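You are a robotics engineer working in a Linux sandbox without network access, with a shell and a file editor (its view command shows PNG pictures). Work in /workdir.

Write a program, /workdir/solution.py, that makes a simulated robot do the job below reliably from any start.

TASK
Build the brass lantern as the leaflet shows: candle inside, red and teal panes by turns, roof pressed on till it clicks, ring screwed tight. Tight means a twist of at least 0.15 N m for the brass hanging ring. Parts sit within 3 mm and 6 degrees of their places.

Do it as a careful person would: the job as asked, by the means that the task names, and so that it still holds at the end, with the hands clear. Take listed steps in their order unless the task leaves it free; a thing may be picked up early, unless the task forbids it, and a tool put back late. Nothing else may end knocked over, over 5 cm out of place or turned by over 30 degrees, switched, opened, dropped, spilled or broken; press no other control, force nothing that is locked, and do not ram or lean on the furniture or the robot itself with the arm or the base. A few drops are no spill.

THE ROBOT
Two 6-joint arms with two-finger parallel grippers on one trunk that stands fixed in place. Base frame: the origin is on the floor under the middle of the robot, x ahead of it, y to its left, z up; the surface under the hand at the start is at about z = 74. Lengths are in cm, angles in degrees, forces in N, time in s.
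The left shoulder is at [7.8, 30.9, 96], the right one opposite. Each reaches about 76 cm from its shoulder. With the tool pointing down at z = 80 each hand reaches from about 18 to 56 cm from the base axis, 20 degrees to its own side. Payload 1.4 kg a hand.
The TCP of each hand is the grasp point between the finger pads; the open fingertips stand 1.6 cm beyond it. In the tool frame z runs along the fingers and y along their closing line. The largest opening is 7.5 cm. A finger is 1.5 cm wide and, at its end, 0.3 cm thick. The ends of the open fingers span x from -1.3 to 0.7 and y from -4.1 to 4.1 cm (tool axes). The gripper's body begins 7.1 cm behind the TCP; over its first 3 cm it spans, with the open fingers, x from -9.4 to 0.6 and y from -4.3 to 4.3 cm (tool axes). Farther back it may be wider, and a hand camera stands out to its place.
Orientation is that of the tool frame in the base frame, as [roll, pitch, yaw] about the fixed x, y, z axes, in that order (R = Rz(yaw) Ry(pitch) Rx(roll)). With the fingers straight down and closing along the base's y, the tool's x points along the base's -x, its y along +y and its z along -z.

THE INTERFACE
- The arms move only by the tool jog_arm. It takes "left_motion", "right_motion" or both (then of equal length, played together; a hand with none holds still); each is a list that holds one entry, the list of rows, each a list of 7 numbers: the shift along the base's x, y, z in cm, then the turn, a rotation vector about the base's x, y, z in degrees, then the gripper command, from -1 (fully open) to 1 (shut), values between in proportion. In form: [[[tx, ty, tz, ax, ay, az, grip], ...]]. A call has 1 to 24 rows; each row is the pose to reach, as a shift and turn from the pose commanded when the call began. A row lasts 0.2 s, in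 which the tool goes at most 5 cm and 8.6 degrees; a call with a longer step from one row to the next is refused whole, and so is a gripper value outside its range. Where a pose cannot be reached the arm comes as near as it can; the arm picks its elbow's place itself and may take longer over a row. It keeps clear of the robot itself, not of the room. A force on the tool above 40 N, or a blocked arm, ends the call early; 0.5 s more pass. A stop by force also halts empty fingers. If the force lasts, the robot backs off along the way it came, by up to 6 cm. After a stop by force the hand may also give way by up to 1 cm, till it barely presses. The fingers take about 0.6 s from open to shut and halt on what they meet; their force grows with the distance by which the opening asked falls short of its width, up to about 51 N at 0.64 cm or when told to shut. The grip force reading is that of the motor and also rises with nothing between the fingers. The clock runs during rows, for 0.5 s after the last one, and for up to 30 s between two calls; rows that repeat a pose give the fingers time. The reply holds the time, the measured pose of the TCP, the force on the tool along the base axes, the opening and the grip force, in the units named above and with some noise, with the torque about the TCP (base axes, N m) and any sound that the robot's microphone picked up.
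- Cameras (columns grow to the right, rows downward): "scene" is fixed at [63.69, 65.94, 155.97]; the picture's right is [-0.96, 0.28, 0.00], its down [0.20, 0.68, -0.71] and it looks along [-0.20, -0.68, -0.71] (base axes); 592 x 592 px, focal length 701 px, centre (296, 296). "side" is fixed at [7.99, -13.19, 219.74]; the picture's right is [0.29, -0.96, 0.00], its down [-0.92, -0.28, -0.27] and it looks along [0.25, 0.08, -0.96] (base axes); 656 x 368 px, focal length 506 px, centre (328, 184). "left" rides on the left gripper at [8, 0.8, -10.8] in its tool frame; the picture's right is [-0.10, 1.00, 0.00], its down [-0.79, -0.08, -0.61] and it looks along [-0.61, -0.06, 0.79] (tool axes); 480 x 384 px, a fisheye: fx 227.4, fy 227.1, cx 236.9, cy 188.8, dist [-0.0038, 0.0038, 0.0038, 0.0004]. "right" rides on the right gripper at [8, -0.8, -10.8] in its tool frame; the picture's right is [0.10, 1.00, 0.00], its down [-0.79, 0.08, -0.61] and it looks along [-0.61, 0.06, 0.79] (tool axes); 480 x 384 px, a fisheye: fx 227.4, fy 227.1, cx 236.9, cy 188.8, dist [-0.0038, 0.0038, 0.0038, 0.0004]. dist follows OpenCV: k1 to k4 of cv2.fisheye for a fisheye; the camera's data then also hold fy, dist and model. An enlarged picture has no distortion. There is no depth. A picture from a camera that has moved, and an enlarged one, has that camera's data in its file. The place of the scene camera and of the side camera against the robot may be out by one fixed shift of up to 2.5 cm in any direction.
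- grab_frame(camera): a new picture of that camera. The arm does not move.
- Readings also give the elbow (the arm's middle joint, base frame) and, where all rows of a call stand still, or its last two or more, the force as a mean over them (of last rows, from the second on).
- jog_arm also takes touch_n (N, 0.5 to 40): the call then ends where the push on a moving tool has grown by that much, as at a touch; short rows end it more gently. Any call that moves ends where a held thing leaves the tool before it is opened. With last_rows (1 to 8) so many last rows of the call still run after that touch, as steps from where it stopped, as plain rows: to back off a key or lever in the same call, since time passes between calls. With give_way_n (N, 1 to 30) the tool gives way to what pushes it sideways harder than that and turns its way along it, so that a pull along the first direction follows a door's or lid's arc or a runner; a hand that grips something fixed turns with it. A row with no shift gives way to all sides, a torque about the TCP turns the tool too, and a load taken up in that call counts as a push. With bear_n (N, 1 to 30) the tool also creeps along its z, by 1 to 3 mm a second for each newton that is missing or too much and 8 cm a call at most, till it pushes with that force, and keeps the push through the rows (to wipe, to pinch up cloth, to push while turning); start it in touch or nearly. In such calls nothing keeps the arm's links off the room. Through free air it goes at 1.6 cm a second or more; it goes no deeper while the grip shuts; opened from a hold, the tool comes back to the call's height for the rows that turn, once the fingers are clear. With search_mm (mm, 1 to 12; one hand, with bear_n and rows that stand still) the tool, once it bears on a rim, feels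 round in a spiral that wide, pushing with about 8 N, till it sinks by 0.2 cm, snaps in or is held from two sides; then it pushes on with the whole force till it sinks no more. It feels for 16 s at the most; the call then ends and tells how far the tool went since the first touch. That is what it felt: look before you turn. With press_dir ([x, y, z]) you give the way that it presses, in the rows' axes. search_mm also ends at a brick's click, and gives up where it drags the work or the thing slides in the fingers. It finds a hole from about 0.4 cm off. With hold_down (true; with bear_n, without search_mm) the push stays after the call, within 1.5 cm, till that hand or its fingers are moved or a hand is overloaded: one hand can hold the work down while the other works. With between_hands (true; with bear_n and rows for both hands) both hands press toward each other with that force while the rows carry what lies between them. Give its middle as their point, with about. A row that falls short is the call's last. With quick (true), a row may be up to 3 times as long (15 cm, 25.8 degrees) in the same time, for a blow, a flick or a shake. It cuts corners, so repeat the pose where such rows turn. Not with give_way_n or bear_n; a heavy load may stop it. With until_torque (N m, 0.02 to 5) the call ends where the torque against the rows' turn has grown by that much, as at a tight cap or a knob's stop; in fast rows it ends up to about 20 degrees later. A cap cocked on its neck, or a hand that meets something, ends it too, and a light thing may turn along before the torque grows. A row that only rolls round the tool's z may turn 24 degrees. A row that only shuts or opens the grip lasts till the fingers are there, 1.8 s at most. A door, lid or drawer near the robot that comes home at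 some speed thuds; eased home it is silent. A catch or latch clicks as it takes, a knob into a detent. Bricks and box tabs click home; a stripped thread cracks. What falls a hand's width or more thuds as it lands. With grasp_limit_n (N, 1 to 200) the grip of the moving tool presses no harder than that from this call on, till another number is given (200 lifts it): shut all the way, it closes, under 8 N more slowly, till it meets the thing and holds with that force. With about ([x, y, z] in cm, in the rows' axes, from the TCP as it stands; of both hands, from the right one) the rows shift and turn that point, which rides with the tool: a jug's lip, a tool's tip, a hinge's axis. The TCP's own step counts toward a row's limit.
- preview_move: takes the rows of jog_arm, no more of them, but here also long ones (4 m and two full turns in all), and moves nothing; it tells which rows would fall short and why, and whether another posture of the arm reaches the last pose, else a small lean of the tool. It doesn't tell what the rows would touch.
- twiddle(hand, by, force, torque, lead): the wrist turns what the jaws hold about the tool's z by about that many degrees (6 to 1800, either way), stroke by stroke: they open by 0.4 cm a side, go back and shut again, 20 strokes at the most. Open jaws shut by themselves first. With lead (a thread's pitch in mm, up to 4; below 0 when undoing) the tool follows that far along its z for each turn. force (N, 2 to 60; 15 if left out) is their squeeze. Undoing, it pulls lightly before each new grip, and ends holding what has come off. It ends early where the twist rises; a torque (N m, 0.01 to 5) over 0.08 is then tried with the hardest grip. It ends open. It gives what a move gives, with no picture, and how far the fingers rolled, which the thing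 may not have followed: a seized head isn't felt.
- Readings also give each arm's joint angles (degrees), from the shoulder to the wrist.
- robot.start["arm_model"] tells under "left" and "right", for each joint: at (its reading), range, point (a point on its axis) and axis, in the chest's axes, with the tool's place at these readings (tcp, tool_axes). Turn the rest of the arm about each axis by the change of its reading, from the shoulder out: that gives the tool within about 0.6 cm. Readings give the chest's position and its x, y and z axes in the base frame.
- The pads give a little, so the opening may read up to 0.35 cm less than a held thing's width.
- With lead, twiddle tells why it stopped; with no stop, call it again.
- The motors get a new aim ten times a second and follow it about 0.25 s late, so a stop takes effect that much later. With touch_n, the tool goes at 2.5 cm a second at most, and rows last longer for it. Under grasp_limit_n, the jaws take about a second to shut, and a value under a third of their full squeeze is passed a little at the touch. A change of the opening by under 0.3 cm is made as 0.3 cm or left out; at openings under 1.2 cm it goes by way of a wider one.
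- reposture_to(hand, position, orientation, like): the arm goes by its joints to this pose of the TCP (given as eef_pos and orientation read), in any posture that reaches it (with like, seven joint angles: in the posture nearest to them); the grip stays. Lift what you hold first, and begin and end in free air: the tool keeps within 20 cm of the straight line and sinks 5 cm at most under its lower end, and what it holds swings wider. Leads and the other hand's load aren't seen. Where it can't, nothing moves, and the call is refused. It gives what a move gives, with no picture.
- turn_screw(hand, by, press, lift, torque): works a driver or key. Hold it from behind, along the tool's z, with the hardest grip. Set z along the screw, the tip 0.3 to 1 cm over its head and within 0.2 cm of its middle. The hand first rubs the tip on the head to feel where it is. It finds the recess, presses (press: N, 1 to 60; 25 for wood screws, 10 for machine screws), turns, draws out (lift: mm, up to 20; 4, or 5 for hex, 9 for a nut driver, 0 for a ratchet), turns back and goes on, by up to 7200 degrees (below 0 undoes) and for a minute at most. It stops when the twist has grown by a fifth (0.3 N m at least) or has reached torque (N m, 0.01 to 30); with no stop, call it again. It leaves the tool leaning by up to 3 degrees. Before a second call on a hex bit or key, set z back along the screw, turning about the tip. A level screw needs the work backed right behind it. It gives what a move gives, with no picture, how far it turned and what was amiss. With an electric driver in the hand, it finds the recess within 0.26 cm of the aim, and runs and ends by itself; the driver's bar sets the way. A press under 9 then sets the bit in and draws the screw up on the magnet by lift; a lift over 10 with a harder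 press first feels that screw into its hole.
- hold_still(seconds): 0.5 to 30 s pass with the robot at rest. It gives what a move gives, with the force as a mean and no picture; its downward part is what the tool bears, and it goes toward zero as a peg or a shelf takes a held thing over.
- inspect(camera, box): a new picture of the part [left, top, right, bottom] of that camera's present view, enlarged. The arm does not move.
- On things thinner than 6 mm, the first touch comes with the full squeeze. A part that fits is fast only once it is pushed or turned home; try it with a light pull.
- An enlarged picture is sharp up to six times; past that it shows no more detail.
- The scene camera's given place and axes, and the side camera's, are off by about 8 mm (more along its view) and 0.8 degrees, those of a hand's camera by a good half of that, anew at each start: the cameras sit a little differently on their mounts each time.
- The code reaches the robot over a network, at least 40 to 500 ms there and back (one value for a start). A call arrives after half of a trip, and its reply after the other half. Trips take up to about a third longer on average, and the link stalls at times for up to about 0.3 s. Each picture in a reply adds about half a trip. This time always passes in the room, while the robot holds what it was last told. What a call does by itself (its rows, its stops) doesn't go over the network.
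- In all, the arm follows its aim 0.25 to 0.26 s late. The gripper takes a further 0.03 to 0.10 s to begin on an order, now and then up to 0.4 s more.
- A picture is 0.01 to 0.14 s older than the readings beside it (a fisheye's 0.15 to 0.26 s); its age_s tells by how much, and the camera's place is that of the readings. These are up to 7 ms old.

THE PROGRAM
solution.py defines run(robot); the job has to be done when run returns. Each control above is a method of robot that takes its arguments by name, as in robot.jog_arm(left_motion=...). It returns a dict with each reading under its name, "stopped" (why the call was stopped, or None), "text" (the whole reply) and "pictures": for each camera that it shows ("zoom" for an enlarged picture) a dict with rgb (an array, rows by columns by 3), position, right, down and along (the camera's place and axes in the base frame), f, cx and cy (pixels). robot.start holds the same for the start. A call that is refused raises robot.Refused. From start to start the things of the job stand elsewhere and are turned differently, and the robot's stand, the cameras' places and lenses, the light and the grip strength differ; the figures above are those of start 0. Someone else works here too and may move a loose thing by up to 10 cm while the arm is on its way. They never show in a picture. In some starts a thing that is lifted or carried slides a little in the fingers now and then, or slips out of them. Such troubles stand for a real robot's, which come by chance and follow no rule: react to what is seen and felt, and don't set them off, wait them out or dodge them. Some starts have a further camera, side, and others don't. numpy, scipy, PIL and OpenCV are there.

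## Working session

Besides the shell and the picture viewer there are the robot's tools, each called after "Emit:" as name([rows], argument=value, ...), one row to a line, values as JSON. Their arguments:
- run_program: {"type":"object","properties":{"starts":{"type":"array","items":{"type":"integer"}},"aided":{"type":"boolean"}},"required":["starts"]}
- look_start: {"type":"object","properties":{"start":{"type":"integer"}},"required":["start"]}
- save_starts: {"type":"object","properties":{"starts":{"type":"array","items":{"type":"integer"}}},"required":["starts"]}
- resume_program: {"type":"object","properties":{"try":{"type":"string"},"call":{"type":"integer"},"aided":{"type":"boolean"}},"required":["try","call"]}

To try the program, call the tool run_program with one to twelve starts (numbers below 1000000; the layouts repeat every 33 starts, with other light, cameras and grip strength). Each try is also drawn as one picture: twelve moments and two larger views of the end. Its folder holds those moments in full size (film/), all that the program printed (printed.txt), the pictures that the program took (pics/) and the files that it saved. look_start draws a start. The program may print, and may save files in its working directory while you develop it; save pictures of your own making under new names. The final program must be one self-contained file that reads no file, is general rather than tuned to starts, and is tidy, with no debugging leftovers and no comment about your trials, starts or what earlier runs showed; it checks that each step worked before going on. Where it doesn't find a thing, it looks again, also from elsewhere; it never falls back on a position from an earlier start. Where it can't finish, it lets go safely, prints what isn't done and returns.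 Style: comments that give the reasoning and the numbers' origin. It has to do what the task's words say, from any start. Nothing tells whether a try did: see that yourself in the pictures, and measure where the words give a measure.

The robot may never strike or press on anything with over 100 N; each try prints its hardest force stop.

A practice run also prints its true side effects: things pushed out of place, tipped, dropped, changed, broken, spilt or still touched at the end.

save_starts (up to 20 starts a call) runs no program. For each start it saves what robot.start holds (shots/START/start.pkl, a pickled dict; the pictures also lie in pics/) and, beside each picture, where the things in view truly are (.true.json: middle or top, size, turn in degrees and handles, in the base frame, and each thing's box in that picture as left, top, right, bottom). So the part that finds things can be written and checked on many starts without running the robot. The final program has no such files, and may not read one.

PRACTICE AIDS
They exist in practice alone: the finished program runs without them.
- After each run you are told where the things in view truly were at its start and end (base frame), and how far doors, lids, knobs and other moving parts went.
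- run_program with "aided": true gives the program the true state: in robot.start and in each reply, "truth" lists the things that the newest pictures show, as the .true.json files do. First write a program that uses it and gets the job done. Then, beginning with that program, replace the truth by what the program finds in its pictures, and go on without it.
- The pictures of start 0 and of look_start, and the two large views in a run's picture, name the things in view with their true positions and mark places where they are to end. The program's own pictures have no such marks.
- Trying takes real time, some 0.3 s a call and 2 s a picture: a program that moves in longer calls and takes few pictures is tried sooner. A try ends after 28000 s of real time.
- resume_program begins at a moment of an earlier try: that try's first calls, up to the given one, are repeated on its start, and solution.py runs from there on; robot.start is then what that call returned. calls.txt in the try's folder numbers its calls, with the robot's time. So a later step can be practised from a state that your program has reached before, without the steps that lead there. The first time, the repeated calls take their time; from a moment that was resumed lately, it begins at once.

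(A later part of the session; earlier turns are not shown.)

```bash
cd /workdir; cat > dev/lg.sh <<'E'
#!/bin/bash
grep -E "DROP|TRUTH|SOUGHT|rescue|set_down|TROUBLE|GAVEUP|real|shut|!!" /workdir/runs/$1/log.txt | cut -c1-${2:-150}
E
chmod +x dev/lg.sh; dev/lg.sh 017_start0
```

```text
[82 93s] TROUBLE the candle isn't where it was
[107 120s] shut 4.35 [ 0.16  0.13  0.04 -0.16  0.02  0.26]
[111 125s] DROP candle [ 37.23 -32.79  86.9 ]
[112 127s] TROUBLE the held thing left the tool
[132 145s]  TRUTH [34.7, -36.2, 78.3] 0 -66.0
[132 145s]  SOUGHT [ 34.81 -36.37  78.42] 0.45 [-0.    0.01  1.  ] [ 0.53  0.84 -0.  ]
[132 145s] rescue right 0.19 True 0.0 28.0 [-12.51   5.24 146.14  -0.2   91.41   5.09]
[142 161s] shut 4.35 [ 0.08 -0.05  0.08  0.16 -0.04 -0.03]
[176 211s] shut 5.3 [ 0.13  0.06 -0.04 -0.16  0.1   0.  ]
[180 216s] DROP red pane [43.16 10.7  96.68]
[181 219s] TROUBLE the held thing left the tool
[201 236s]  TRUTH [44.1, 10.3, 79.4] 0 -112.0
[201 236s]  SOUGHT [44.32 10.01 79.26] 179.89 [-0. -0. -1.] [ 0.38  0.93 -0.  ]
[201 236s] rescue left 0.97 True 0.0 48.0 [ 28.21  19.06 133.34 -21.87  91.57   4.21]
[210 255s] shut 5.3 [ 0.04  0.07 -0.1  -0.07 -0.29 -0.23]
[240 298s] shut 5.3 [-0.06  0.02 -0.08 -0.39 -0.31 -0.46]
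[244 303s] DROP red pane [43.92 10.34 89.78]
[245 306s] TROUBLE the held thing left the tool
[265 323s]  TRUTH [50.4, 14.4, 76.3] 90 -108.0
[265 323s]  SOUGHT [50.68 14.19 76.22] 89.9 [-0.95  0.31  0.  ] [-0.31 -0.95  0.01]
[265 323s] rescue left 15.04 False 0.0 44.0 [ 18.87  32.63 129.25 -29.47  87.48   1.15]
[274 342s] shut 5.3 [ 0.07  0.1  -0.03 -0.03  0.03 -0.05]
[275 344s] set_down [37.26  5.82 74.94] 90.0 [ 61.46  50.24  90.99  54.52 130.47 113.9 ]
[292 367s]  TRUTH [33.9, 2.9, 74.1] 90 -45.0
[292 367s]  SOUGHT [34.23  2.47 74.25] 90.48 [ 0.71  0.71 -0.01] [-0.71  0.71  0.02]
[292 367s] rescue left 4.64 True 1.1 56.0 [ 66.29  58.1   85.85  49.45 117.55 -65.06]
[301 388s] shut 5.3 [-0.04  0.1   0.03 -0.53  0.26 -0.25]
[333 436s] shut 5.34 [ 0.19 -0.05  0.05 -0.03  0.02  0.04]
[337 441s] DROP red pane [51.1  14.32 90.91]
[338 444s] TROUBLE the held thing left the tool
[358 461s]  TRUTH [53.6, 19.6, 76.2] 74 -112.0
[358 461s]  SOUGHT [54.03 19.43 75.75] 73.99 [ 0.89 -0.36  0.28] [0.36 0.93 0.05]
[358 461s] rescue left 18.85 False 1.04 60.0 [  9.74  37.53 123.95 -28.97  80.9  -10.  ]
[367 480s] shut 5.27 [ 1.18 -0.12 -0.05  0.27  1.98 -0.3 ]
[368 482s] set_down [38.3  20.4  74.48] 90.0 [  -5.51   34.36  114.81   36.83   59.77 -105.7 ]
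[385 506s]  TRUTH [39.0, 25.1, 74.1] 90 171.0
[385 506s]  SOUGHT [39.15 25.05 74.22] 89.78 [0.16 0.99 0.  ] [ 0.99 -0.16 -0.02]
[385 506s] rescue left 4.73 True 1.09 56.0 [-18.02  52.01 100.13  44.48  57.71  58.48]
[394 527s] shut 5.3 [-0.09  0.13 -0.03 -0.25  0.16 -0.14]
[424 572s] shut 5.3 [-0.04  0.1  -0.04 -0.33 -0.23 -0.27]
[428 577s] DROP teal pane [47.54  9.62 94.2 ]
[429 580s] TROUBLE the held thing left the tool
[450 597s]  TRUTH [46.4, 9.7, 75.8] 79 -112.0
[450 597s]  SOUGHT [46.68  9.54 75.63] 79.12 [-0.91  0.37  0.19] [-0.37 -0.93  0.  ]
[450 597s] rescue right 5.5 True 1.05 36.0 [ 62.9   74.9   51.01  48.13 132.11 -96.53]
[461 624s] shut 5.3 [-0.06 -0.1   0.14  0.06 -0.04  0.43]
[465 628s] !! preview_move ['right hand would fall short: row 17, 18, 19 (row 17: joint 6 at its end (1 is at the shoulder); short by 0.4 cm and 161.0
[466 628s] !! preview_move ['right hand would fall short: row 17, 18, 19, 20 (row 17: joint 6 at its end (1 is at the shoulder); short by 0.5 cm and 1
[467 628s] !! preview_move ['right hand would fall short: row 17, 18, 19, 20 (row 17: joint 6 at its end (1 is at the shoulder); short by 0.4 cm and 1
[468 628s] !! preview_move ['right hand would fall short: row 18, 19, 20 (row 18: joint 6 at its end (1 is at the shoulder); short by 0.6 cm and 160.0
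[469 628s] !! preview_move ['right hand would fall short: row 17, 18, 19, 20, 21, 22 (row 17: joint 6 at its end (1 is at the shoulder); short by 0.6 
[470 628s] !! preview_move ['right hand would fall short: row 17, 18, 19, 20, 21, 22 (row 17: joint 6 at its end (1 is at the shoulder); short by 0.5 
[471 628s] !! preview_move ['right hand would fall short: row 18, 19, 20, 21 (row 18: joint 6 at its end (1 is at the shoulder); short by 0.6 cm and 1
[472 628s] !! preview_move ['right hand would fall short: row 18, 19, 20, 21 (row 18: joint 6 at its end (1 is at the shoulder); short by 0.4 cm and 1
[475 631s] !! preview_move ['right hand would fall short: row 17, 18, 19 (row 17: joint 6 at its end (1 is at the shoulder); short by 0.4 cm and 161.0
[476 631s] !! preview_move ['right hand would fall short: row 17, 18, 19, 20 (row 17: joint 6 at its end (1 is at the shoulder); short by 0.5 cm and 1
[477 631s] !! preview_move ['right hand would fall short: row 17, 18, 19, 20 (row 17: joint 6 at its end (1 is at the shoulder); short by 0.4 cm and 1
[478 631s] !! preview_move ['right hand would fall short: row 18, 19, 20 (row 18: joint 6 at its end (1 is at the shoulder); short by 0.6 cm and 160.0
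[479 631s] !! preview_move ['right hand would fall short: row 17, 18, 19, 20, 21, 22 (row 17: joint 6 at its end (1 is at the shoulder); short by 0.6 
[480 631s] !! preview_move ['right hand would fall short: row 17, 18, 19, 20, 21, 22 (row 17: joint 6 at its end (1 is at the shoulder); short by 0.5 
[481 631s] !! preview_move ['right hand would fall short: row 18, 19, 20, 21 (row 18: joint 6 at its end (1 is at the shoulder); short by 0.6 cm and 1
[482 631s] !! preview_move ['right hand would fall short: row 18, 19, 20, 21 (row 18: joint 6 at its end (1 is at the shoulder); short by 0.4 cm and 1
[482 631s] TROUBLE the right arm has no clear way
[553 734s] shut 5.34 [ 0.03 -0.01  0.07 -0.06 -0.05  0.04]
[558 740s] DROP teal pane [50.58  4.56 94.05]
[559 743s] TROUBLE the held thing left the tool
[580 761s]  TRUTH [56.7, 5.8, 75.4] 102 -137.0
[580 761s]  SOUGHT [57.3   5.61 75.35] 78.7 [-0.65  0.74  0.2 ] [-0.73 -0.67  0.11]
[580 761s] rescue left 16.14 False 0.0 44.0 [ 18.97  53.89  78.76  16.24  66.63 -21.17]
[593 782s] shut 5.3 [ 0.05 -0.08  0.04 -0.03  0.38 -0.02]
[594 784s] set_down [36.96 20.37 74.97] 90.0 [ -14.65   32.59  125.82   29.09   41.87 -102.5 ]
[611 805s]  TRUTH [36.6, 24.9, 74.1] 90 -174.0
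[611 805s]  SOUGHT [36.77 24.98 74.2 ] 89.89 [-0.09  1.    0.  ] [-1.   -0.09  0.02]
[611 805s] rescue left 4.92 True 1.08 56.0 [-21.96  43.17 120.47  26.76  54.78  70.22]
[620 827s] shut 5.3 [ 0.03 -0.06 -0.05  0.07  0.48 -0.2 ]
[623 829s] !! preview_move ['left hand would fall short: row 17 (row 17: joint 6 at its end (1 is at the shoulder); short by 2.5 cm and 198.0 degrees;
[624 829s] !! preview_move ['left hand would fall short: row 19 (row 19: joint 6 at its end (1 is at the shoulder); short by 2.4 cm and 198.0 degrees;
[625 829s] !! preview_move ['left hand would fall short: row 17 (row 17: joint 6 at its end (1 is at the shoulder); short by 1.1 cm and 197.0 degrees;
[626 829s] !! preview_move ['left hand would fall short: row 13 (row 13: joint 6 at its end (1 is at the shoulder); short by 2.8 cm and 199.0 degrees;
[627 829s] !! preview_move ['left hand would fall short: row 17 (row 17: joint 6 at its end (1 is at the shoulder); short by 1.2 cm and 197.0 degrees;
[628 829s] !! preview_move ['left hand would fall short: row 17 (row 17: joint 6 at its end (1 is at the shoulder); short by 2.3 cm and 196.0 degrees;
[629 829s] !! preview_move ['left hand would fall short: row 17 (row 17: joint 6 at its end (1 is at the shoulder); short by 1.8 cm and 196.0 degrees;
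[630 829s] !! preview_move ['left hand would fall short: row 17 (row 17: joint 6 at its end (1 is at the shoulder); short by 2.6 cm and 199.0 degrees;
[633 832s] !! preview_move ['left hand would fall short: row 17 (row 17: joint 6 at its end (1 is at the shoulder); short by 2.5 cm and 198.0 degrees;
[634 832s] !! preview_move ['left hand would fall short: row 19 (row 19: joint 6 at its end (1 is at the shoulder); short by 2.4 cm and 198.0 degrees;
[635 832s] !! preview_move ['left hand would fall short: row 17 (row 17: joint 6 at its end (1 is at the shoulder); short by 1.1 cm and 197.0 degrees;
[636 832s] !! preview_move ['left hand would fall short: row 13 (row 13: joint 6 at its end (1 is at the shoulder); short by 2.8 cm and 199.0 degrees;
[637 832s] !! preview_move ['left hand would fall short: row 17 (row 17: joint 6 at its end (1 is at the shoulder); short by 1.2 cm and 197.0 degrees;
[638 832s] !! preview_move ['left hand would fall short: row 17 (row 17: joint 6 at its end (1 is at the shoulder); short by 2.3 cm and 196.0 degrees;
[639 832s] !! preview_move ['left hand would fall short: row 17 (row 17: joint 6 at its end (1 is at the shoulder); short by 1.8 cm and 196.0 degrees;
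[640 832s] !! preview_move ['left hand would fall short: row 17 (row 17: joint 6 at its end (1 is at the shoulder); short by 2.6 cm and 199.0 degrees;
[640 832s] TROUBLE the left arm has no clear way
[669 870s] TROUBLE the teal pane caught on its way in
[700 909s] TROUBLE the teal pane caught on its way in
[702 910s] set_down [35.75 20.41 74.16] 90.0 [-19.38  45.49 110.01  40.17  58.07  57.53]
[728 946s]  TRUTH [36.7, 24.7, 74.1] 90 171.0
[728 946s]  SOUGHT [36.82 24.77 74.24] 89.63 [0.16 0.99 0.01] [-0.99  0.16  0.02]
[728 946s] rescue left 4.63 True 1.1 56.0 [-18.75  48.86 107.35  40.74  58.04  57.63]
[738 969s] shut 5.3 [-0.03  0.03 -0.05  0.08  0.47 -0.15]
[756 999s] TROUBLE the teal pane caught on its way in
[836 1115s] shut 5.3 [-0.02  0.03  0.13 -0.04 -0.11  0.11]
[841 1122s] DROP teal pane [52.71 11.46 92.13]
[842 1124s] TROUBLE the held thing left the tool
[872 1154s]  TRUTH [64.5, 21.5, 74.6] 92 132.0
[872 1154s]  SOUGHT [64.79 22.02 74.52] 88.39 [-0.74 -0.67  0.03] [ 0.67 -0.74 -0.09]
[872 1154s] rescue left 22.72 False 0.79 48.0 [ 16.3   70.6   48.68  38.76 123.05  49.85]
[881 1173s] shut 5.3 [ 0.17  0.23  0.18 -0.67 -0.42  0.31]
[882 1175s] set_down [36.96 20.37 74.37] 90.0 [-13.03  31.35 126.07  27.47  44.72 -99.41]
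[899 1200s]  TRUTH [36.8, 25.2, 74.1] 90 5.0
[899 1200s]  SOUGHT [36.97 25.27 74.21] 89.74 [-0.08  1.    0.  ] [ 1.    0.08 -0.01]
[899 1200s] rescue left 4.8 True 1.08 56.0 [-22.28  43.67 119.04  28.13  55.03  69.15]
[909 1222s] shut 5.3 [-0.01 -0.13 -0.08 -0.02  0.1   0.16]
[912 1224s] !! preview_move ['left hand would fall short: row 16, 17, 18, 19 (row 16: joint 6 at its end (1 is at the shoulder); short by 1.6 cm and 1
[913 1224s] !! preview_move ['left hand would fall short: row 16, 17, 18, 19, 20 (row 16: joint 6 at its end (1 is at the shoulder); short by 1.4 cm a
[914 1224s] !! preview_move ['left hand would fall short: row 16, 17, 18, 19, 20 (row 16: joint 6 at its end (1 is at the shoulder); short by 1.3 cm a
[915 1224s] !! preview_move ['left hand would fall short: row 18, 19, 20, 21 (row 18: joint 6 at its end (1 is at the shoulder); short by 1.5 cm and 1
[916 1224s] !! preview_move ['left hand would fall short: row 16, 17, 18, 19, 20, 21 (row 16: joint 6 at its end (1 is at the shoulder); short by 1.5 
[917 1224s] !! preview_move ['left hand would fall short: row 16, 17, 18, 19, 20, 21, 22 (row 16: joint 6 at its end (1 is at the shoulder); short by 
[918 1224s] !! preview_move ['left hand would fall short: row 18, 19, 20, 21, 22 (row 18: joint 6 at its end (1 is at the shoulder); short by 1.3 cm a
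[919 1224s] !! preview_move ['left hand would fall short: row 17, 18, 19, 20, 21, 22, 23 (row 17: joint 6 at its end (1 is at the shoulder); short by 
[922 1228s] !! preview_move ['left hand would fall short: row 16, 17, 18, 19 (row 16: joint 6 at its end (1 is at the shoulder); short by 1.6 cm and 1
[923 1228s] !! preview_move ['left hand would fall short: row 16, 17, 18, 19, 20 (row 16: joint 6 at its end (1 is at the shoulder); short by 1.4 cm a
[924 1228s] !! preview_move ['left hand would fall short: row 16, 17, 18, 19, 20 (row 16: joint 6 at its end (1 is at the shoulder); short by 1.3 cm a
[925 1228s] !! preview_move ['left hand would fall short: row 18, 19, 20, 21 (row 18: joint 6 at its end (1 is at the shoulder); short by 1.5 cm and 1
[926 1228s] !! preview_move ['left hand would fall short: row 16, 17, 18, 19, 20, 21 (row 16: joint 6 at its end (1 is at the shoulder); short by 1.5 
[927 1228s] !! preview_move ['left hand would fall short: row 16, 17, 18, 19, 20, 21, 22 (row 16: joint 6 at its end (1 is at the shoulder); short by 
[928 1228s] !! preview_move ['left hand would fall short: row 18, 19, 20, 21, 22 (row 18: joint 6 at its end (1 is at the shoulder); short by 1.3 cm a
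[929 1228s] !! preview_move ['left hand would fall short: row 17, 18, 19, 20, 21, 22, 23 (row 17: joint 6 at its end (1 is at the shoulder); short by 
[929 1228s] TROUBLE the left arm has no clear way
[968 1286s] shut 2.55 [-0.06 -0.07  0.05  0.14 -0.03 -0.13]
[972 1289s] DROP roof [ 57.14 -42.27  85.14]
[973 1290s] TROUBLE the held thing left the tool
[993 1310s]  TRUTH [55.8, -41.5, 79.3] 0 -31.0
[993 1310s]  SOUGHT [ 55.9  -42.04  79.41] 0.45 [-0.    0.01  1.  ] [ 0.48 -0.88  0.01]
[993 1310s] rescue right 0.43 True 0.0 28.0 [-11.96  43.94  83.26  24.99  98.44  18.16]
[1002 1324s] shut 2.55 [ 0.12 -0.05  0.06  0.27  0.45 -0.06]
[1028 1358s] !! jog_arm ['heard: snap']
[1044 1380s] shut 3.23 [-0.15 -0.08  0.03  0.18 -0.26 -0.09]
[1049 1388s] DROP bead [ 34.34 -12.67  97.41]
[1050 1390s] TROUBLE the held thing left the tool
[1068 1407s]  TRUTH [34.9, -17.8, 75.2] 180 -10.0
[1068 1407s]  SOUGHT [ 35.24 -17.67  75.33] 0.92 [0.01 0.01 1.  ] [-0.    1.   -0.01]
[1068 1407s] rescue right 1.8 True 0.0 44.0 [ 10.78  19.75 150.59 -22.14  57.6  -39.4 ]
[1077 1423s] shut 3.13 [-0.01  0.07 -0.   -0.03  0.01  0.26]
[1105 1463s] shut 3.57 [-0.02  0.06 -0.04 -0.22 -0.24 -0.01]
[1109 1467s] DROP ring [ 42.21 -40.71  82.1 ]
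[1110 1469s] TROUBLE the held thing left the tool
[1127 1486s]  TRUTH [41.3, -42.2, 76.6] 0 103.0
[1127 1486s]  SOUGHT [ 41.52 -42.67  76.53] 0.53 [0.   0.01 1.  ] [ 0.98  0.22 -0.  ]
[1127 1486s] rescue right 0.7 True 0.0 28.0 [-23.74  26.32 124.69   5.18  73.19 -32.57]
[1135 1508s] shut 3.57 [ 0.22  0.05 -0.06 -0.37  0.12  0.04]
[1237 1716s] real 3459.73 cpu 190.67
```

```bash
cd /workdir && sed -i 's/|real|shut|!!"/|real|!! jog"/' dev/lg.sh; for s in 2 8 13; do echo == $s; dev/lg.sh 017_start$s 130 | grep -v "held thing left the tool$" | uniq -f2 ; done
```

```text
== 2
[93 124s] DROP candle [ 46.67 -14.71  90.09]
[115 148s]  TRUTH [45.0, -17.9, 78.3] 0 179.0
[115 148s]  SOUGHT [ 45.4  -18.35  78.47] 0.38 [-0.01  0.    1.  ] [-0.8   0.6  -0.01]
[115 148s] rescue right 0.23 True 0.0 28.0 [ 17.88  25.8  118.     7.44  93.07   8.44]
[158 221s] DROP red pane [43.22 17.7  90.82]
[180 245s]  TRUTH [41.4, 21.1, 79.4] 0 -98.0
[180 245s]  SOUGHT [42.1  20.7  79.23] 179.76 [ 0. -0. -1.] [-0.16 -0.99  0.  ]
[180 245s] rescue left 0.8 True 0.0 44.0 [ 16.3   11.2  141.83 -16.06  95.64  -0.55]
[219 306s] TROUBLE the red pane isn't seen in its seat
[250 348s] DROP red pane [44.48 20.98 91.9 ]
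[272 371s]  TRUTH [47.2, 26.2, 76.3] 90 -99.0
[272 371s]  SOUGHT [47.77 25.76 76.15] 90.97 [-0.99  0.16 -0.02] [-0.16 -0.99  0.  ]
[272 371s] rescue left 15.66 False 0.0 44.0 [  4.63  27.72 141.73 -35.31  86.97  -8.78]
[285 398s] set_down [ 48.55 -11.55  75.03] 90.0 [ 59.78  67.17  56.84  38.5  134.06  58.55]
[303 427s]  TRUTH [43.5, -12.1, 74.1] 90 -79.0
[303 427s]  SOUGHT [ 44.07 -12.4   74.18] 89.68 [-0.98 -0.18  0.01] [ 0.18 -0.98 -0.  ]
[303 427s] rescue left 9.19 True 1.03 56.0 [  63.7    69.87   60.73   39.88  123.12 -114.97]
[354 521s] DROP red pane [46.17 31.55 89.87]
[376 545s]  TRUTH [49.0, 34.9, 76.2] 74 -99.0
[376 545s]  SOUGHT [49.54 34.87 75.74] 105.69 [-0.95  0.15 -0.27] [-0.15 -0.99 -0.02]
[376 545s] rescue left 18.61 False 0.94 64.0 [-10.1   32.14 130.7  -22.12  78.91 -20.76]
[387 569s] set_down [ 46.08 -11.7   74.43] 90.0 [ 56.26  70.07  44.79  55.51 113.15  58.22]
[405 599s]  TRUTH [40.9, -12.2, 74.1] 90 -80.0
[405 599s]  SOUGHT [ 41.39 -12.41  74.18] 89.78 [-0.98 -0.18  0.  ] [ 0.18 -0.98 -0.  ]
[405 599s] rescue left 7.49 True 1.04 56.0 [  66.47   67.41   65.94   38.84  123.68 -112.02]
[457 693s] DROP teal pane [47.29 20.51 93.25]
[479 717s]  TRUTH [49.9, 20.0, 76.3] 90 -98.0
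[479 717s]  SOUGHT [50.52 19.57 76.12] 90.89 [ 0.99 -0.15 -0.02] [ 0.15  0.99 -0.  ]
[479 717s] rescue left 16.37 False 0.0 52.0 [ 14.48  32.43 122.19 -10.67  93.83  -1.1 ]
[489 739s] set_down [ 48.55 -11.55  74.98] 90.0 [ 57.47  69.14  49.78  46.38 126.03  58.56]
[505 764s]  TRUTH [43.5, -12.2, 74.1] 90 -78.0
[505 764s]  SOUGHT [ 44.05 -12.5   74.2 ] 90.59 [ 0.98  0.2  -0.01] [ 0.2  -0.98 -0.  ]
[505 764s] rescue left 8.07 True 1.02 56.0 [  63.8    71.12   57.8    42.41  123.08 -113.37]
[555 857s] DROP teal pane [46.17 27.81 95.03]
[577 880s]  TRUTH [41.4, 32.3, 76.3] 90 -131.0
[577 880s]  SOUGHT [41.91 32.15 76.09] 90.73 [-0.75  0.66 -0.01] [-0.66 -0.75  0.  ]
[577 880s] rescue left 7.41 True 1.38 40.0 [-32.88  42.16 141.37 -19.83  42.34 107.62]
[623 965s] DROP teal pane [55.19 28.73 90.18]
[645 989s]  TRUTH [59.7, 31.4, 74.1] 90 -114.0
[645 989s]  SOUGHT [60.22 31.18 74.17] 90.09 [-0.91  0.41 -0.  ] [-0.41 -0.91 -0.01]
[645 989s] rescue left 18.31 False 0.9 60.0 [ -4.5   53.6   82.28  18.1   76.81 -31.6 ]
[656 1013s] set_down [ 46.08 -11.7   74.16] 90.0 [ 57.21  66.53  52.7   48.83 118.22  57.99]
[674 1043s]  TRUTH [40.9, -11.9, 74.1] 90 -81.0
[674 1043s]  SOUGHT [ 41.49 -12.05  74.17] 90.05 [ 0.99  0.16 -0.  ] [ 0.16 -0.99 -0.01]
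[674 1043s] rescue left 8.5 True 1.04 56.0 [  66.17   66.02   69.09   36.25  123.65 -113.5 ]
[712 1115s] TROUBLE the teal pane isn't seen in its seat
[741 1160s] DROP roof [ 68.99 -25.16  88.27]
[762 1184s]  TRUTH [68.9, -30.6, 79.3] 0 108.0
[762 1184s]  SOUGHT [ 69.24 -31.15  79.37] 0.14 [-0.  0.  1.] [0.95 0.31 0.  ]
[762 1184s] rescue right 0.91 True 0.0 44.0 [ 0.86 59.82 61.   14.71 97.29  8.82]
[798 1242s] !! jog_arm ['heard: snap']
[817 1270s] DROP bead [ 46.48 -22.2   83.6 ]
[837 1291s]  TRUTH [44.6, -26.2, 75.2] 0 37.0
[837 1291s]  SOUGHT [ 45.03 -26.6   75.21] 0.31 [ 0.   -0.01  1.  ] [-0.    1.    0.01]
[837 1291s] rescue right 0.19 True 0.0 32.0 [  5.91  28.51 129.64 -10.73  91.2    4.77]
[879 1361s] DROP ring [ 52.44 -19.89  87.07]
[898 1382s]  TRUTH [51.8, -23.8, 76.6] 0 -137.0
[898 1382s]  SOUGHT [ 52.31 -24.23  76.53] 0.23 [ 0. -0.  1.] [ 0.68 -0.73 -0.  ]
[898 1382s] rescue right 1.27 True 0.0 40.0 [  0.87  37.89 110.2   -0.64  62.76 -34.84]
[949 1497s] !! jog_arm ['stopped in row 1 (right hand): the held thing left the tool; the commanded pose is now the measured one']
[1005 1637s] real 3022.42 cpu 152.96
== 8
[81 91s] DROP candle [36.84 -2.69 94.28]
[102 114s]  TRUTH [34.3, -7.2, 78.3] 0 20.0
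[102 114s]  SOUGHT [33.52 -7.06 78.5 ] 0.11 [ 0. -0.  1.] [-0.8  0.6  0. ]
[102 114s] rescue right 0.11 True 0.0 28.0 [ 39.36  17.77 129.66   3.62  90.02  -0.16]
[148 186s] !! jog_arm ['heard: thud']
[148 186s] DROP red pane [41.32 23.56 93.85]
[169 208s]  TRUTH [42.0, 27.2, 76.2] 74 -115.0
[169 208s]  SOUGHT [41.69 27.25 75.72] 106.16 [-0.87  0.41 -0.28] [-0.4  -0.91 -0.1 ]
[169 208s] rescue left 20.69 False 1.24 64.0 [ -1.23  19.89 155.83 -42.18  76.05 -21.67]
[180 235s] set_down [36.93 21.11 74.2 ] 90.0 [ 36.73  24.54 130.09  19.67 111.65  88.92]
[198 261s]  TRUTH [34.7, 17.0, 74.1] 90 -39.0
[198 261s]  SOUGHT [34.23 17.09 74.21] 89.85 [0.63 0.78 0.  ] [ 0.78 -0.63 -0.02]
[198 261s] rescue left 4.97 True 1.09 56.0 [ 55.79  41.8  122.5   23.25 120.22 -68.73]
[245 342s] DROP red pane [38.21 25.73 90.84]
[266 363s]  TRUTH [42.3, 31.4, 76.2] 74 -115.0
[266 363s]  SOUGHT [42.36 31.51 75.8 ] 105.48 [-0.87  0.41 -0.27] [-0.38 -0.91 -0.15]
[266 363s] rescue left 20.54 False 1.42 64.0 [ -9.09  20.32 153.81 -39.75  73.54 -29.09]
[278 387s] set_down [34.13 43.67 74.22] 90.0 [ -48.51   27.24  125.32   28.12   65.23 -103.96]
[294 408s]  TRUTH [31.6, 46.9, 74.1] 90 -145.0
[294 408s]  SOUGHT [30.94 47.4  74.26] 89.05 [-0.57  0.82  0.02] [ 0.82  0.57 -0.01]
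[294 408s] rescue left 4.45 True 1.06 56.0 [-64.91  46.58 110.7   36.09  59.99  56.44]
[336 482s] DROP red pane [41.52 44.08 89.78]
[357 504s]  TRUTH [46.2, 41.6, 76.3] 90 -115.0
[357 504s]  SOUGHT [45.99 42.14 75.18] 90.6 [ 0.91 -0.42 -0.01] [0.42 0.89 0.2 ]
[357 504s] rescue left 20.21 False 1.57 44.0 [-29.03  28.34 139.09 -30.67  58.62 -47.86]
[368 528s] set_down [52.83 13.   74.2 ] 90.0 [   0.12   69.23   50.49   68.96   44.66 -109.32]
[386 555s]  TRUTH [53.9, 18.0, 74.1] 90 166.0
[386 555s]  SOUGHT [53.37 17.93 74.21] 89.82 [0.25 0.97 0.  ] [-0.97  0.25  0.02]
[386 555s] rescue left 7.51 True 1.09 56.0 [-4.47 78.2  42.91 66.55 56.43 68.67]
[392 573s] TROUBLE the left hand met something
[410 589s]  TRUTH [53.9, 18.0, 74.1] 90 166.0
[410 589s]  SOUGHT [53.31 17.98 74.21] 89.86 [0.25 0.97 0.  ] [-0.97  0.25  0.02]
[410 589s] rescue left 7.44 True 1.09 56.0 [-4.53 78.07 43.21 66.49 56.43 68.67]
[416 607s] TROUBLE the left hand met something
[434 623s]  TRUTH [53.9, 18.0, 74.1] 90 166.0
[434 623s]  SOUGHT [53.32 17.98 74.22] 89.8 [0.25 0.97 0.  ] [ 0.97 -0.25 -0.02]
[434 623s] rescue left 7.39 True 1.09 56.0 [-4.52 77.99 43.32 66.4  56.47 68.7 ]
[440 641s] TROUBLE the left hand met something
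[458 657s]  TRUTH [53.9, 18.0, 74.1] 90 166.0
[458 657s]  SOUGHT [53.31 17.93 74.22] 89.75 [0.25 0.97 0.  ] [-0.97  0.25  0.02]
[458 657s] rescue left 7.34 True 1.09 56.0 [-4.45 77.86 43.54 66.25 56.5  68.81]
[491 692s] TROUBLE the left arm has no clear way
[537 759s] !! jog_arm ['heard: thud']
[537 759s] DROP teal pane [43.33 21.38 97.33]
[558 781s]  TRUTH [49.2, 20.5, 74.6] 95 -126.0
[558 781s]  SOUGHT [48.61 20.59 74.5 ] 86.17 [-0.8   0.6   0.07] [ 0.6   0.8  -0.01]
[558 781s] rescue left 18.03 False 0.28 76.0 [ 11.18  42.49  98.18  25.11  83.1  -24.17]
[568 802s] set_down [33.86 19.01 74.7 ] 90.0 [ 35.99  23.48 131.27  21.75 102.04  96.86]
[585 828s]  TRUTH [32.0, 15.3, 74.1] 90 -32.0
[585 828s]  SOUGHT [31.5  15.27 74.22] 90.01 [-0.52 -0.85 -0.  ] [ 0.85 -0.52 -0.03]
[585 828s] rescue left 4.83 True 1.12 56.0 [ 60.1   45.61 114.31  34.52 116.72 -55.93]
[630 903s] !! jog_arm ['heard: thud']
[630 903s] DROP teal pane [46.77 32.27 95.57]
[651 925s]  TRUTH [51.5, 21.7, 74.1] 90 155.0
[651 925s]  SOUGHT [50.73 22.1  74.22] 90.38 [-0.43 -0.9  -0.01] [ 0.9  -0.43 -0.01]
[651 925s] rescue left 19.62 False 0.57 80.0 [   8.4    52.34   80.28   45.7    79.07 -106.25]
[667 956s] set_down [33.86 19.01 74.17] 90.0 [ 33.31  23.55 131.5   20.44  97.6   93.74]
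[685 987s]  TRUTH [32.1, 15.1, 74.1] 90 -30.0
[685 987s]  SOUGHT [31.56 15.05 74.22] 90.06 [-0.5  -0.87 -0.  ] [ 0.87 -0.5  -0.03]
[685 987s] rescue left 4.82 True 1.12 56.0 [ 59.89  46.46 112.47  36.09 116.39 -54.63]
[724 1057s] TROUBLE the teal pane isn't where it was
[769 1114s]  TRUTH [45.2, 10.7, 80.4] 180 -10.0
[769 1114s]  SOUGHT [50.79 40.36 78.79] 178.99 [ 0.01  0.01 -1.  ] [-0.42 -0.91 -0.02]
[769 1114s] rescue left 0.85 True 0.0 28.0 [-17.31  32.67  99.64  19.91  70.4  -37.97]
[807 1176s] TROUBLE the roof isn't where it was
[836 1210s] !! jog_arm ['heard: thud']
[836 1210s] DROP roof [ 47.51 -27.87  93.76]
[856 1229s]  TRUTH [45.6, -31.4, 79.3] 0 133.0
[856 1229s]  SOUGHT [ 44.87 -31.46  79.39] 0.31 [0. 0. 1.] [-0.22  0.98 -0.  ]
[856 1229s] rescue right 0.39 True 0.0 28.0 [ -3.75  22.23 119.64  10.3   82.16 -16.25]
[904 1304s] !! jog_arm ['heard: snap']
[923 1332s] DROP bead [ 34.01 -18.18  81.73]
[942 1352s]  TRUTH [32.9, -20.3, 75.2] 0 -17.0
[942 1352s]  SOUGHT [ 32.13 -20.19  75.33] 1.24 [0.01 0.02 1.  ] [-0.    1.   -0.02]
[942 1352s] rescue left 0.26 True 0.0 32.0 [63.3  55.55 75.86 10.4  89.2   4.28]
[956 1378s] !! jog_arm ['stopped in row 6 (left hand): the held thing left the tool; the commanded pose is now the measured one']
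[956 1378s] TROUBLE stopped in row 6 (left hand): the held thing left the tool; the commanded pose is now the measured one
[974 1395s]  TRUTH [39.2, -20.3, 75.6] 127 176.0
[974 1395s]  SOUGHT [ 38.58 -20.21  75.64] 53.2 [ 0.28 -0.75  0.6 ] [0.9  0.42 0.1 ]
[974 1395s] rescue right 1.57 True 0.0 32.0 [ -0.33  40.37 109.9   33.23  68.28  61.66]
[1014 1464s] DROP ring [ 48.92 -32.81  85.46]
[1032 1483s]  TRUTH [47.8, -37.6, 76.6] 0 31.0
[1032 1483s]  SOUGHT [ 47.04 -37.94  76.53] 0.57 [0.01 0.01 1.  ] [-0.51  0.86 -0.  ]
[1032 1483s] rescue right 1.37 True 0.0 40.0 [-18.57  32.69 118.79  -0.77  60.82 -43.49]
[1157 1748s] real 3412.38 cpu 197.33
== 13
[93 110s] DROP candle [35.33 -4.32 92.26]
[112 127s]  TRUTH [34.5, -10.8, 78.3] 0 131.0
[112 127s]  SOUGHT [ 34.29 -10.78  78.55] 0.17 [ 0. -0.  1.] [-0.  1.  0.]
[112 127s] rescue right 0.15 True 0.0 28.0 [ 34.8   14.   134.85   1.23  90.57   2.59]
[150 188s] DROP red pane [29.26 21.93 91.63]
[151 191s] !! jog_arm ['heard: thud']
[216 264s]  TRUTH [10.6, 28.5, 0.1] 90 -99.0
[216 264s] TROUBLE the red pane has fallen and is nowhere to be seen
[275 328s]  TRUTH [10.6, 28.5, 0.1] 90 -99.0
[275 328s] TROUBLE the red pane has fallen and is nowhere to be seen
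[334 391s]  TRUTH [10.6, 28.5, 0.1] 90 -99.0
[334 391s] TROUBLE the red pane has fallen and is nowhere to be seen
[393 454s]  TRUTH [10.6, 28.5, 0.1] 90 -99.0
[393 454s] TROUBLE the red pane has fallen and is nowhere to be seen
[452 516s]  TRUTH [10.6, 28.5, 0.1] 90 -99.0
[452 516s] TROUBLE the red pane has fallen and is nowhere to be seen
[511 578s]  TRUTH [10.6, 28.5, 0.1] 90 -99.0
[511 578s] TROUBLE the red pane has fallen and is nowhere to be seen
[511 578s] GAVEUP red pane Traceback (most recent call last):
    self.rescue(step)
  File "solution.py", line 1517, in rescue
[524 599s] DROP red pane [29.98 22.05 93.77]
[546 621s]  TRUTH [10.6, 28.5, 0.1] 90 -99.0
[546 621s]  SOUGHT [31.01 28.13 80.67] 0.26 [0. 0. 1.] [-0.1   0.99 -0.  ]
[546 621s] rescue left 0.97 True 0.0 12.0 [  2.9    3.81 133.69  31.2   90.25   6.93]
[587 683s] DROP red pane [29.92 41.44 96.74]
[588 686s] !! jog_arm ['heard: crash, thud']
[654 751s]  TRUTH [10.6, 28.5, 0.1] 90 -99.0
[654 751s] TROUBLE the red pane has fallen and is nowhere to be seen
[711 789s]  TRUTH [10.6, 28.5, 0.1] 90 -99.0
[711 789s] TROUBLE the red pane has fallen and is nowhere to be seen
[768 828s]  TRUTH [10.6, 28.5, 0.1] 90 -99.0
[768 828s] TROUBLE the red pane has fallen and is nowhere to be seen
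[825 867s]  TRUTH [10.6, 28.5, 0.1] 90 -99.0
[825 867s] TROUBLE the red pane has fallen and is nowhere to be seen
[882 906s]  TRUTH [10.6, 28.5, 0.1] 90 -99.0
[882 906s] TROUBLE the red pane has fallen and is nowhere to be seen
[939 946s]  TRUTH [10.6, 28.5, 0.1] 90 -99.0
[939 946s] TROUBLE the red pane has fallen and is nowhere to be seen
[939 946s] GAVEUP red pane Traceback (most recent call last):
    self.rescue(step)
  File "solution.py", line 1517, in rescue
[953 969s] DROP teal pane [39.02 24.18 96.68]
[975 990s]  TRUTH [35.6, 25.5, 76.3] 90 -89.0
[975 990s]  SOUGHT [35.62 25.29 76.17] 88.89 [1.   0.01 0.02] [-0.01  1.    0.01]
[975 990s] rescue left 16.45 False 0.0 64.0 [ 10.95  12.28 150.76  -9.34  94.28   8.41]
[985 1010s] set_down [47.7  13.03 74.94] 90.0 [   7.47   54.46   76.51   53.07   62.48 -101.06]
[1001 1033s]  TRUTH [49.3, 17.5, 74.1] 90 164.0
[1001 1033s]  SOUGHT [49.35 17.17 74.19] 90.01 [ 0.29  0.96 -0.  ] [-0.96  0.29  0.02]
[1001 1033s] rescue left 8.91 True 1.08 56.0 [-3.64 72.96 55.43 65.61 56.87 64.21]
[1063 1135s] DROP teal pane [39.53 33.51 89.84]
[1084 1156s]  TRUTH [34.0, 33.6, 75.8] 79 -91.0
[1084 1156s]  SOUGHT [33.88 33.64 75.8 ] 82.33 [-0.99  0.01  0.13] [-0.01 -1.    0.01]
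[1084 1156s] rescue left 21.83 False 0.27 104.0 [ -7.26  30.5  119.91  23.65  86.98  -9.62]
[1091 1172s] TROUBLE the left hand met something
[1110 1187s]  TRUTH [34.1, 33.6, 75.8] 79 -91.0
[1110 1187s]  SOUGHT [34.09 33.69 75.76] 101.05 [ 0.98 -0.01 -0.19] [0.01 1.   0.  ]
[1110 1187s] rescue left 18.12 False 0.84 64.0 [ -9.04  15.31 141.9    8.29  86.21 -11.14]
[1120 1208s] set_down [47.7  13.03 74.19] 90.0 [   7.35   53.67   77.68   53.18   62.4  -102.13]
[1137 1231s]  TRUTH [49.1, 17.8, 74.1] 90 165.0
[1137 1231s]  SOUGHT [49.13 17.48 74.19] 89.93 [0.26 0.96 0.  ] [ 0.96 -0.26 -0.01]
[1137 1231s] rescue left 4.84 True 1.06 56.0 [-4.18 70.73 60.04 62.36 56.62 65.35]
[1166 1261s] TROUBLE the left arm has no clear way
[1206 1322s] !! jog_arm ['heard: thud']
[1206 1322s] DROP teal pane [41.81 36.15 88.91]
[1227 1344s]  TRUTH [46.3, 41.3, 74.6] 95 -85.0
[1227 1344s]  SOUGHT [46.29 41.48 74.53] 94.15 [ 0.99  0.09 -0.07] [-0.09  1.    0.02]
[1227 1344s] rescue left 16.69 False 0.31 56.0 [-18.45  31.97 124.42  -5.69  82.68 -14.06]
[1237 1367s] set_down [47.7  13.03 74.69] 90.0 [   4.5    56.83   73.57   57.31   55.16 -105.81]
[1254 1391s]  TRUTH [49.2, 17.9, 74.1] 90 165.0
[1254 1391s]  SOUGHT [49.26 17.57 74.19] 89.94 [0.27 0.96 0.  ] [ 0.96 -0.27 -0.01]
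[1254 1391s] rescue left 4.86 True 1.07 56.0 [-4.21 71.64 58.14 63.76 56.76 64.75]
[1307 1480s] DROP roof [ 41.2  -20.41  94.6 ]
[1327 1498s]  TRUTH [45.2, -19.2, 79.3] 0 91.0
[1327 1498s]  SOUGHT [ 44.87 -19.61  79.39] 0.34 [0. 0. 1.] [ 0.52 -0.85  0.  ]
[1327 1498s] rescue right 0.42 True 0.0 28.0 [ 13.53  24.05 116.72  10.64  80.51 -17.62]
[1361 1548s] !! jog_arm ['heard: snap']
[1380 1575s] DROP bead [ 31.68 -17.71  81.65]
[1399 1594s]  TRUTH [31.2, -19.6, 75.2] 0 50.0
[1399 1594s]  SOUGHT [ 30.82 -19.82  75.74] 108.06 [ 0.95 -0.09 -0.31] [0.11 0.99 0.05]
[1399 1594s] rescue right 4.6 True 0.0 72.0 [12.18 57.87 86.16 68.48 75.83 11.93]
[1415 1618s] TROUBLE a place is out of the right arm's reach
[1430 1637s] TROUBLE there is no room to set the bead down
[1434 1643s] TROUBLE a place is out of the right arm's reach
[1438 1646s] GAVEUP bead Traceback (most recent call last):
[1438 1646s] real 3451.83 cpu 313.04
```

```bash
cd /workdir && awk -F'[][ ]' '($2>=640 && $2<=700)||($2>=738&&$2<=830)' runs/017_start0/log.txt | grep -v "seen \|!! prev" | cut -c1-150
```

```text
[640 832s] TROUBLE the left arm has no clear way
[640 832s] ===== teal pane
[649 846s]   FALSE sight scene bead
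[652 846s] short [0.]
[658 859s]    locate left teal pane 0.92 0.83 [-0.09 -0.04 -0.04 -0.    0.96 -0.11]
[659 859s]    locate left teal pane 0.92 0.84 [0.01 0.   0.   0.04 0.   0.03]
[659 859s]    locate left frame 0.86 0.21 [-0.21  0.08  0.14 -0.09  0.36  0.15]
[659 859s]   gauge left [-0.04  0.1  -0.2   0.15  0.31 -0.19] [0.05 0.03 0.03]
[660 859s]    locate right teal pane 0.9 0.99 [-0.09  0.16 -0.37  0.03 -0.31  0.22]
[660 859s]    locate right frame 0.8 0.69 [-0.13 -0.04 -0.08 -0.09  0.15 -0.13]
[660 859s]   gauge right [-0.18  0.21 -0.32  0.03 -0.11  0.3 ] [0.06 0.06 0.06]
[666 866s]  hover [-0.07 -0.04 -0.09 -0.12  0.14  0.12] room 13.23 lag [ 0.14 -0.03 -0.17 -0.77  0.24  0.1 ]
[667 868s]  lower 0 [ 0.37  0.32  0.72  0.38 -0.91  0.32] [0.3 0.  0. ]
[668 869s]  lower 0 [ 0.61  0.37  0.55  0.66 -1.46  0.41] [ 0.7 -0.2  0.9]
[669 870s] TROUBLE the teal pane caught on its way in
[669 870s] ===== teal pane
[680 885s]   FALSE sight scene bead
[683 885s] short [0.]
[689 898s]    locate left teal pane 0.92 0.83 [-0.08 -0.02 -0.02 -0.01  0.58 -0.02]
[690 898s]    locate left teal pane 0.91 0.84 [ 0.    0.   -0.    0.05 -0.04 -0.  ]
[690 898s]    locate left frame 0.85 0.2 [-0.17  0.1   0.13 -0.08  0.4   0.13]
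[690 898s]   gauge left [-0.    0.09 -0.2   0.19  0.31 -0.22] [0.05 0.03 0.03]
[691 898s]    locate right teal pane 0.91 0.99 [-0.07  0.18 -0.34  0.09 -0.34  0.16]
[691 898s]    locate right frame 0.8 0.69 [-0.11 -0.06 -0.06 -0.13  0.13 -0.13]
[691 898s]   gauge right [-0.15  0.21 -0.31  0.04 -0.13  0.25] [0.06 0.06 0.06]
[697 905s]  hover [-0.   -0.09 -0.04 -0.2   0.03 -0.11] room 13.08 lag [ 0.12 -0.21 -0.13 -0.9  -0.15  0.05]
[698 907s]  lower 0 [ 0.41  0.24  0.71  0.27 -0.91  0.08] [-0.2  0.1  0.7]
[699 908s]  lower 0 [ 0.64  0.33  0.71  0.54 -1.57  0.19] [ 0.1 -0.1  0.8]
[700 909s] TROUBLE the teal pane caught on its way in
[700 909s] ===== teal pane
[738 969s] shut 5.3 [-0.03  0.03 -0.05  0.08  0.47 -0.15]
[740 972s]    locate left teal pane 0.92 0.84 [ 0.14  0.01  0.01 -0.26 -0.5   0.08]
[740 972s] short [0.]
[747 990s]    locate left teal pane 0.92 0.84 [-0.08 -0.04 -0.05  0.01  0.72 -0.12]
[748 990s]    locate left teal pane 0.92 0.85 [ 0.    0.    0.    0.02 -0.   -0.01]
[748 990s]    locate left frame 0.85 0.19 [-0.18  0.07  0.13 -0.07  0.36  0.13]
[748 990s]   gauge left [-0.03  0.08 -0.18  0.14  0.3  -0.21] [0.05 0.03 0.03]
[749 990s]    locate right teal pane 0.91 0.97 [-0.31  0.12 -0.32  0.06 -0.23  0.45]
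[749 990s]    locate right frame 0.81 0.69 [ 0.07  0.08 -0.08 -0.12  0.15  0.1 ]
[749 990s]   gauge right [-0.16  0.17 -0.26  0.03 -0.07  0.31] [0.06 0.06 0.06]
[753 995s]  hover [-0.04 -0.02 -0.09 -0.02  0.36 -0.24] room 13.32 lag [ 0.16 -0.49  0.11 -0.99 -0.12  0.19]
[754 997s]  lower 0 [ 0.24  0.33  0.84  0.3  -0.68  0.21] [1.1 0.5 0.2]
[755 998s]  lower 0 [ 0.43  0.36  0.68  0.54 -1.21  0.31] [-0.6 -0.1  0.1]
[756 999s] TROUBLE the teal pane caught on its way in
[756 999s] ===== teal pane
[767 1014s]   FALSE sight scene bead
[770 1014s] short [0.]
[776 1027s]    locate left teal pane 0.92 0.84 [-0.04  0.01  0.05  0.03  0.54  0.05]
[777 1027s]    locate left teal pane 0.92 0.84 [ 0.    0.   -0.    0.01  0.04  0.  ]
[777 1027s]    locate left frame 0.85 0.2 [-0.21  0.1   0.16 -0.11  0.39  0.16]
[777 1027s]   gauge left [-0.04  0.11 -0.23  0.11  0.38 -0.24] [0.05 0.03 0.03]
[778 1027s]    locate right teal pane 0.91 0.99 [-0.09  0.17 -0.38  0.14 -0.3   0.24]
[778 1027s]    locate right frame 0.79 0.69 [-0.1  -0.05 -0.08 -0.11  0.13 -0.12]
[778 1027s]   gauge right [-0.17  0.21 -0.32  0.11 -0.11  0.32] [0.06 0.06 0.06]
[780 1030s]  hover [-0.05 -0.04 -0.12  0.05  0.17 -0.16] room 13.19 lag [ 0.21  0.19 -0.02 -0.73 -0.01  0.02]
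[781 1032s]  lower 0 [ 0.13 -0.04  0.13  0.08 -0.08 -0.23] [-0.9  1.1  0.7]
[783 1035s]  lower 7.5 [-0.    0.06  7.7  -0.24 -0.08 -0.03] [-1.   1.5 -1. ]
[784 1037s]  lower 4.48 [ 0.07 -0.05  4.74 -0.29 -0.08 -0.11] [-2.7  2.8 -0.9]
[789 1040s]    locate right frame 0.83 0.93 [-0.07 -0.07 -0.05 -0.11  0.05 -0.1 ]
[789 1040s]    locate right teal pane 0.87 0.24 [-0.04  0.   -0.01 -0.24  0.15 -0.24]
[789 1040s] ===== teal pane
[789 1040s] short [5.82]
[789 1040s] goal [42.21 -7.96] 103.65 [0. 0. 0. 0.]
[799 1058s] post left 1.56 [42.21 -7.96] 103.65
[810 1075s] short [0.71]
[810 1075s] goal [41.01 -8.22] 102.5 [0. 0. 0. 0.]
[815 1084s] post left 1.56 [41.01 -8.22] 102.5
[826 1100s] short [0.]
[826 1100s] grip left 35.0 -13.72
```

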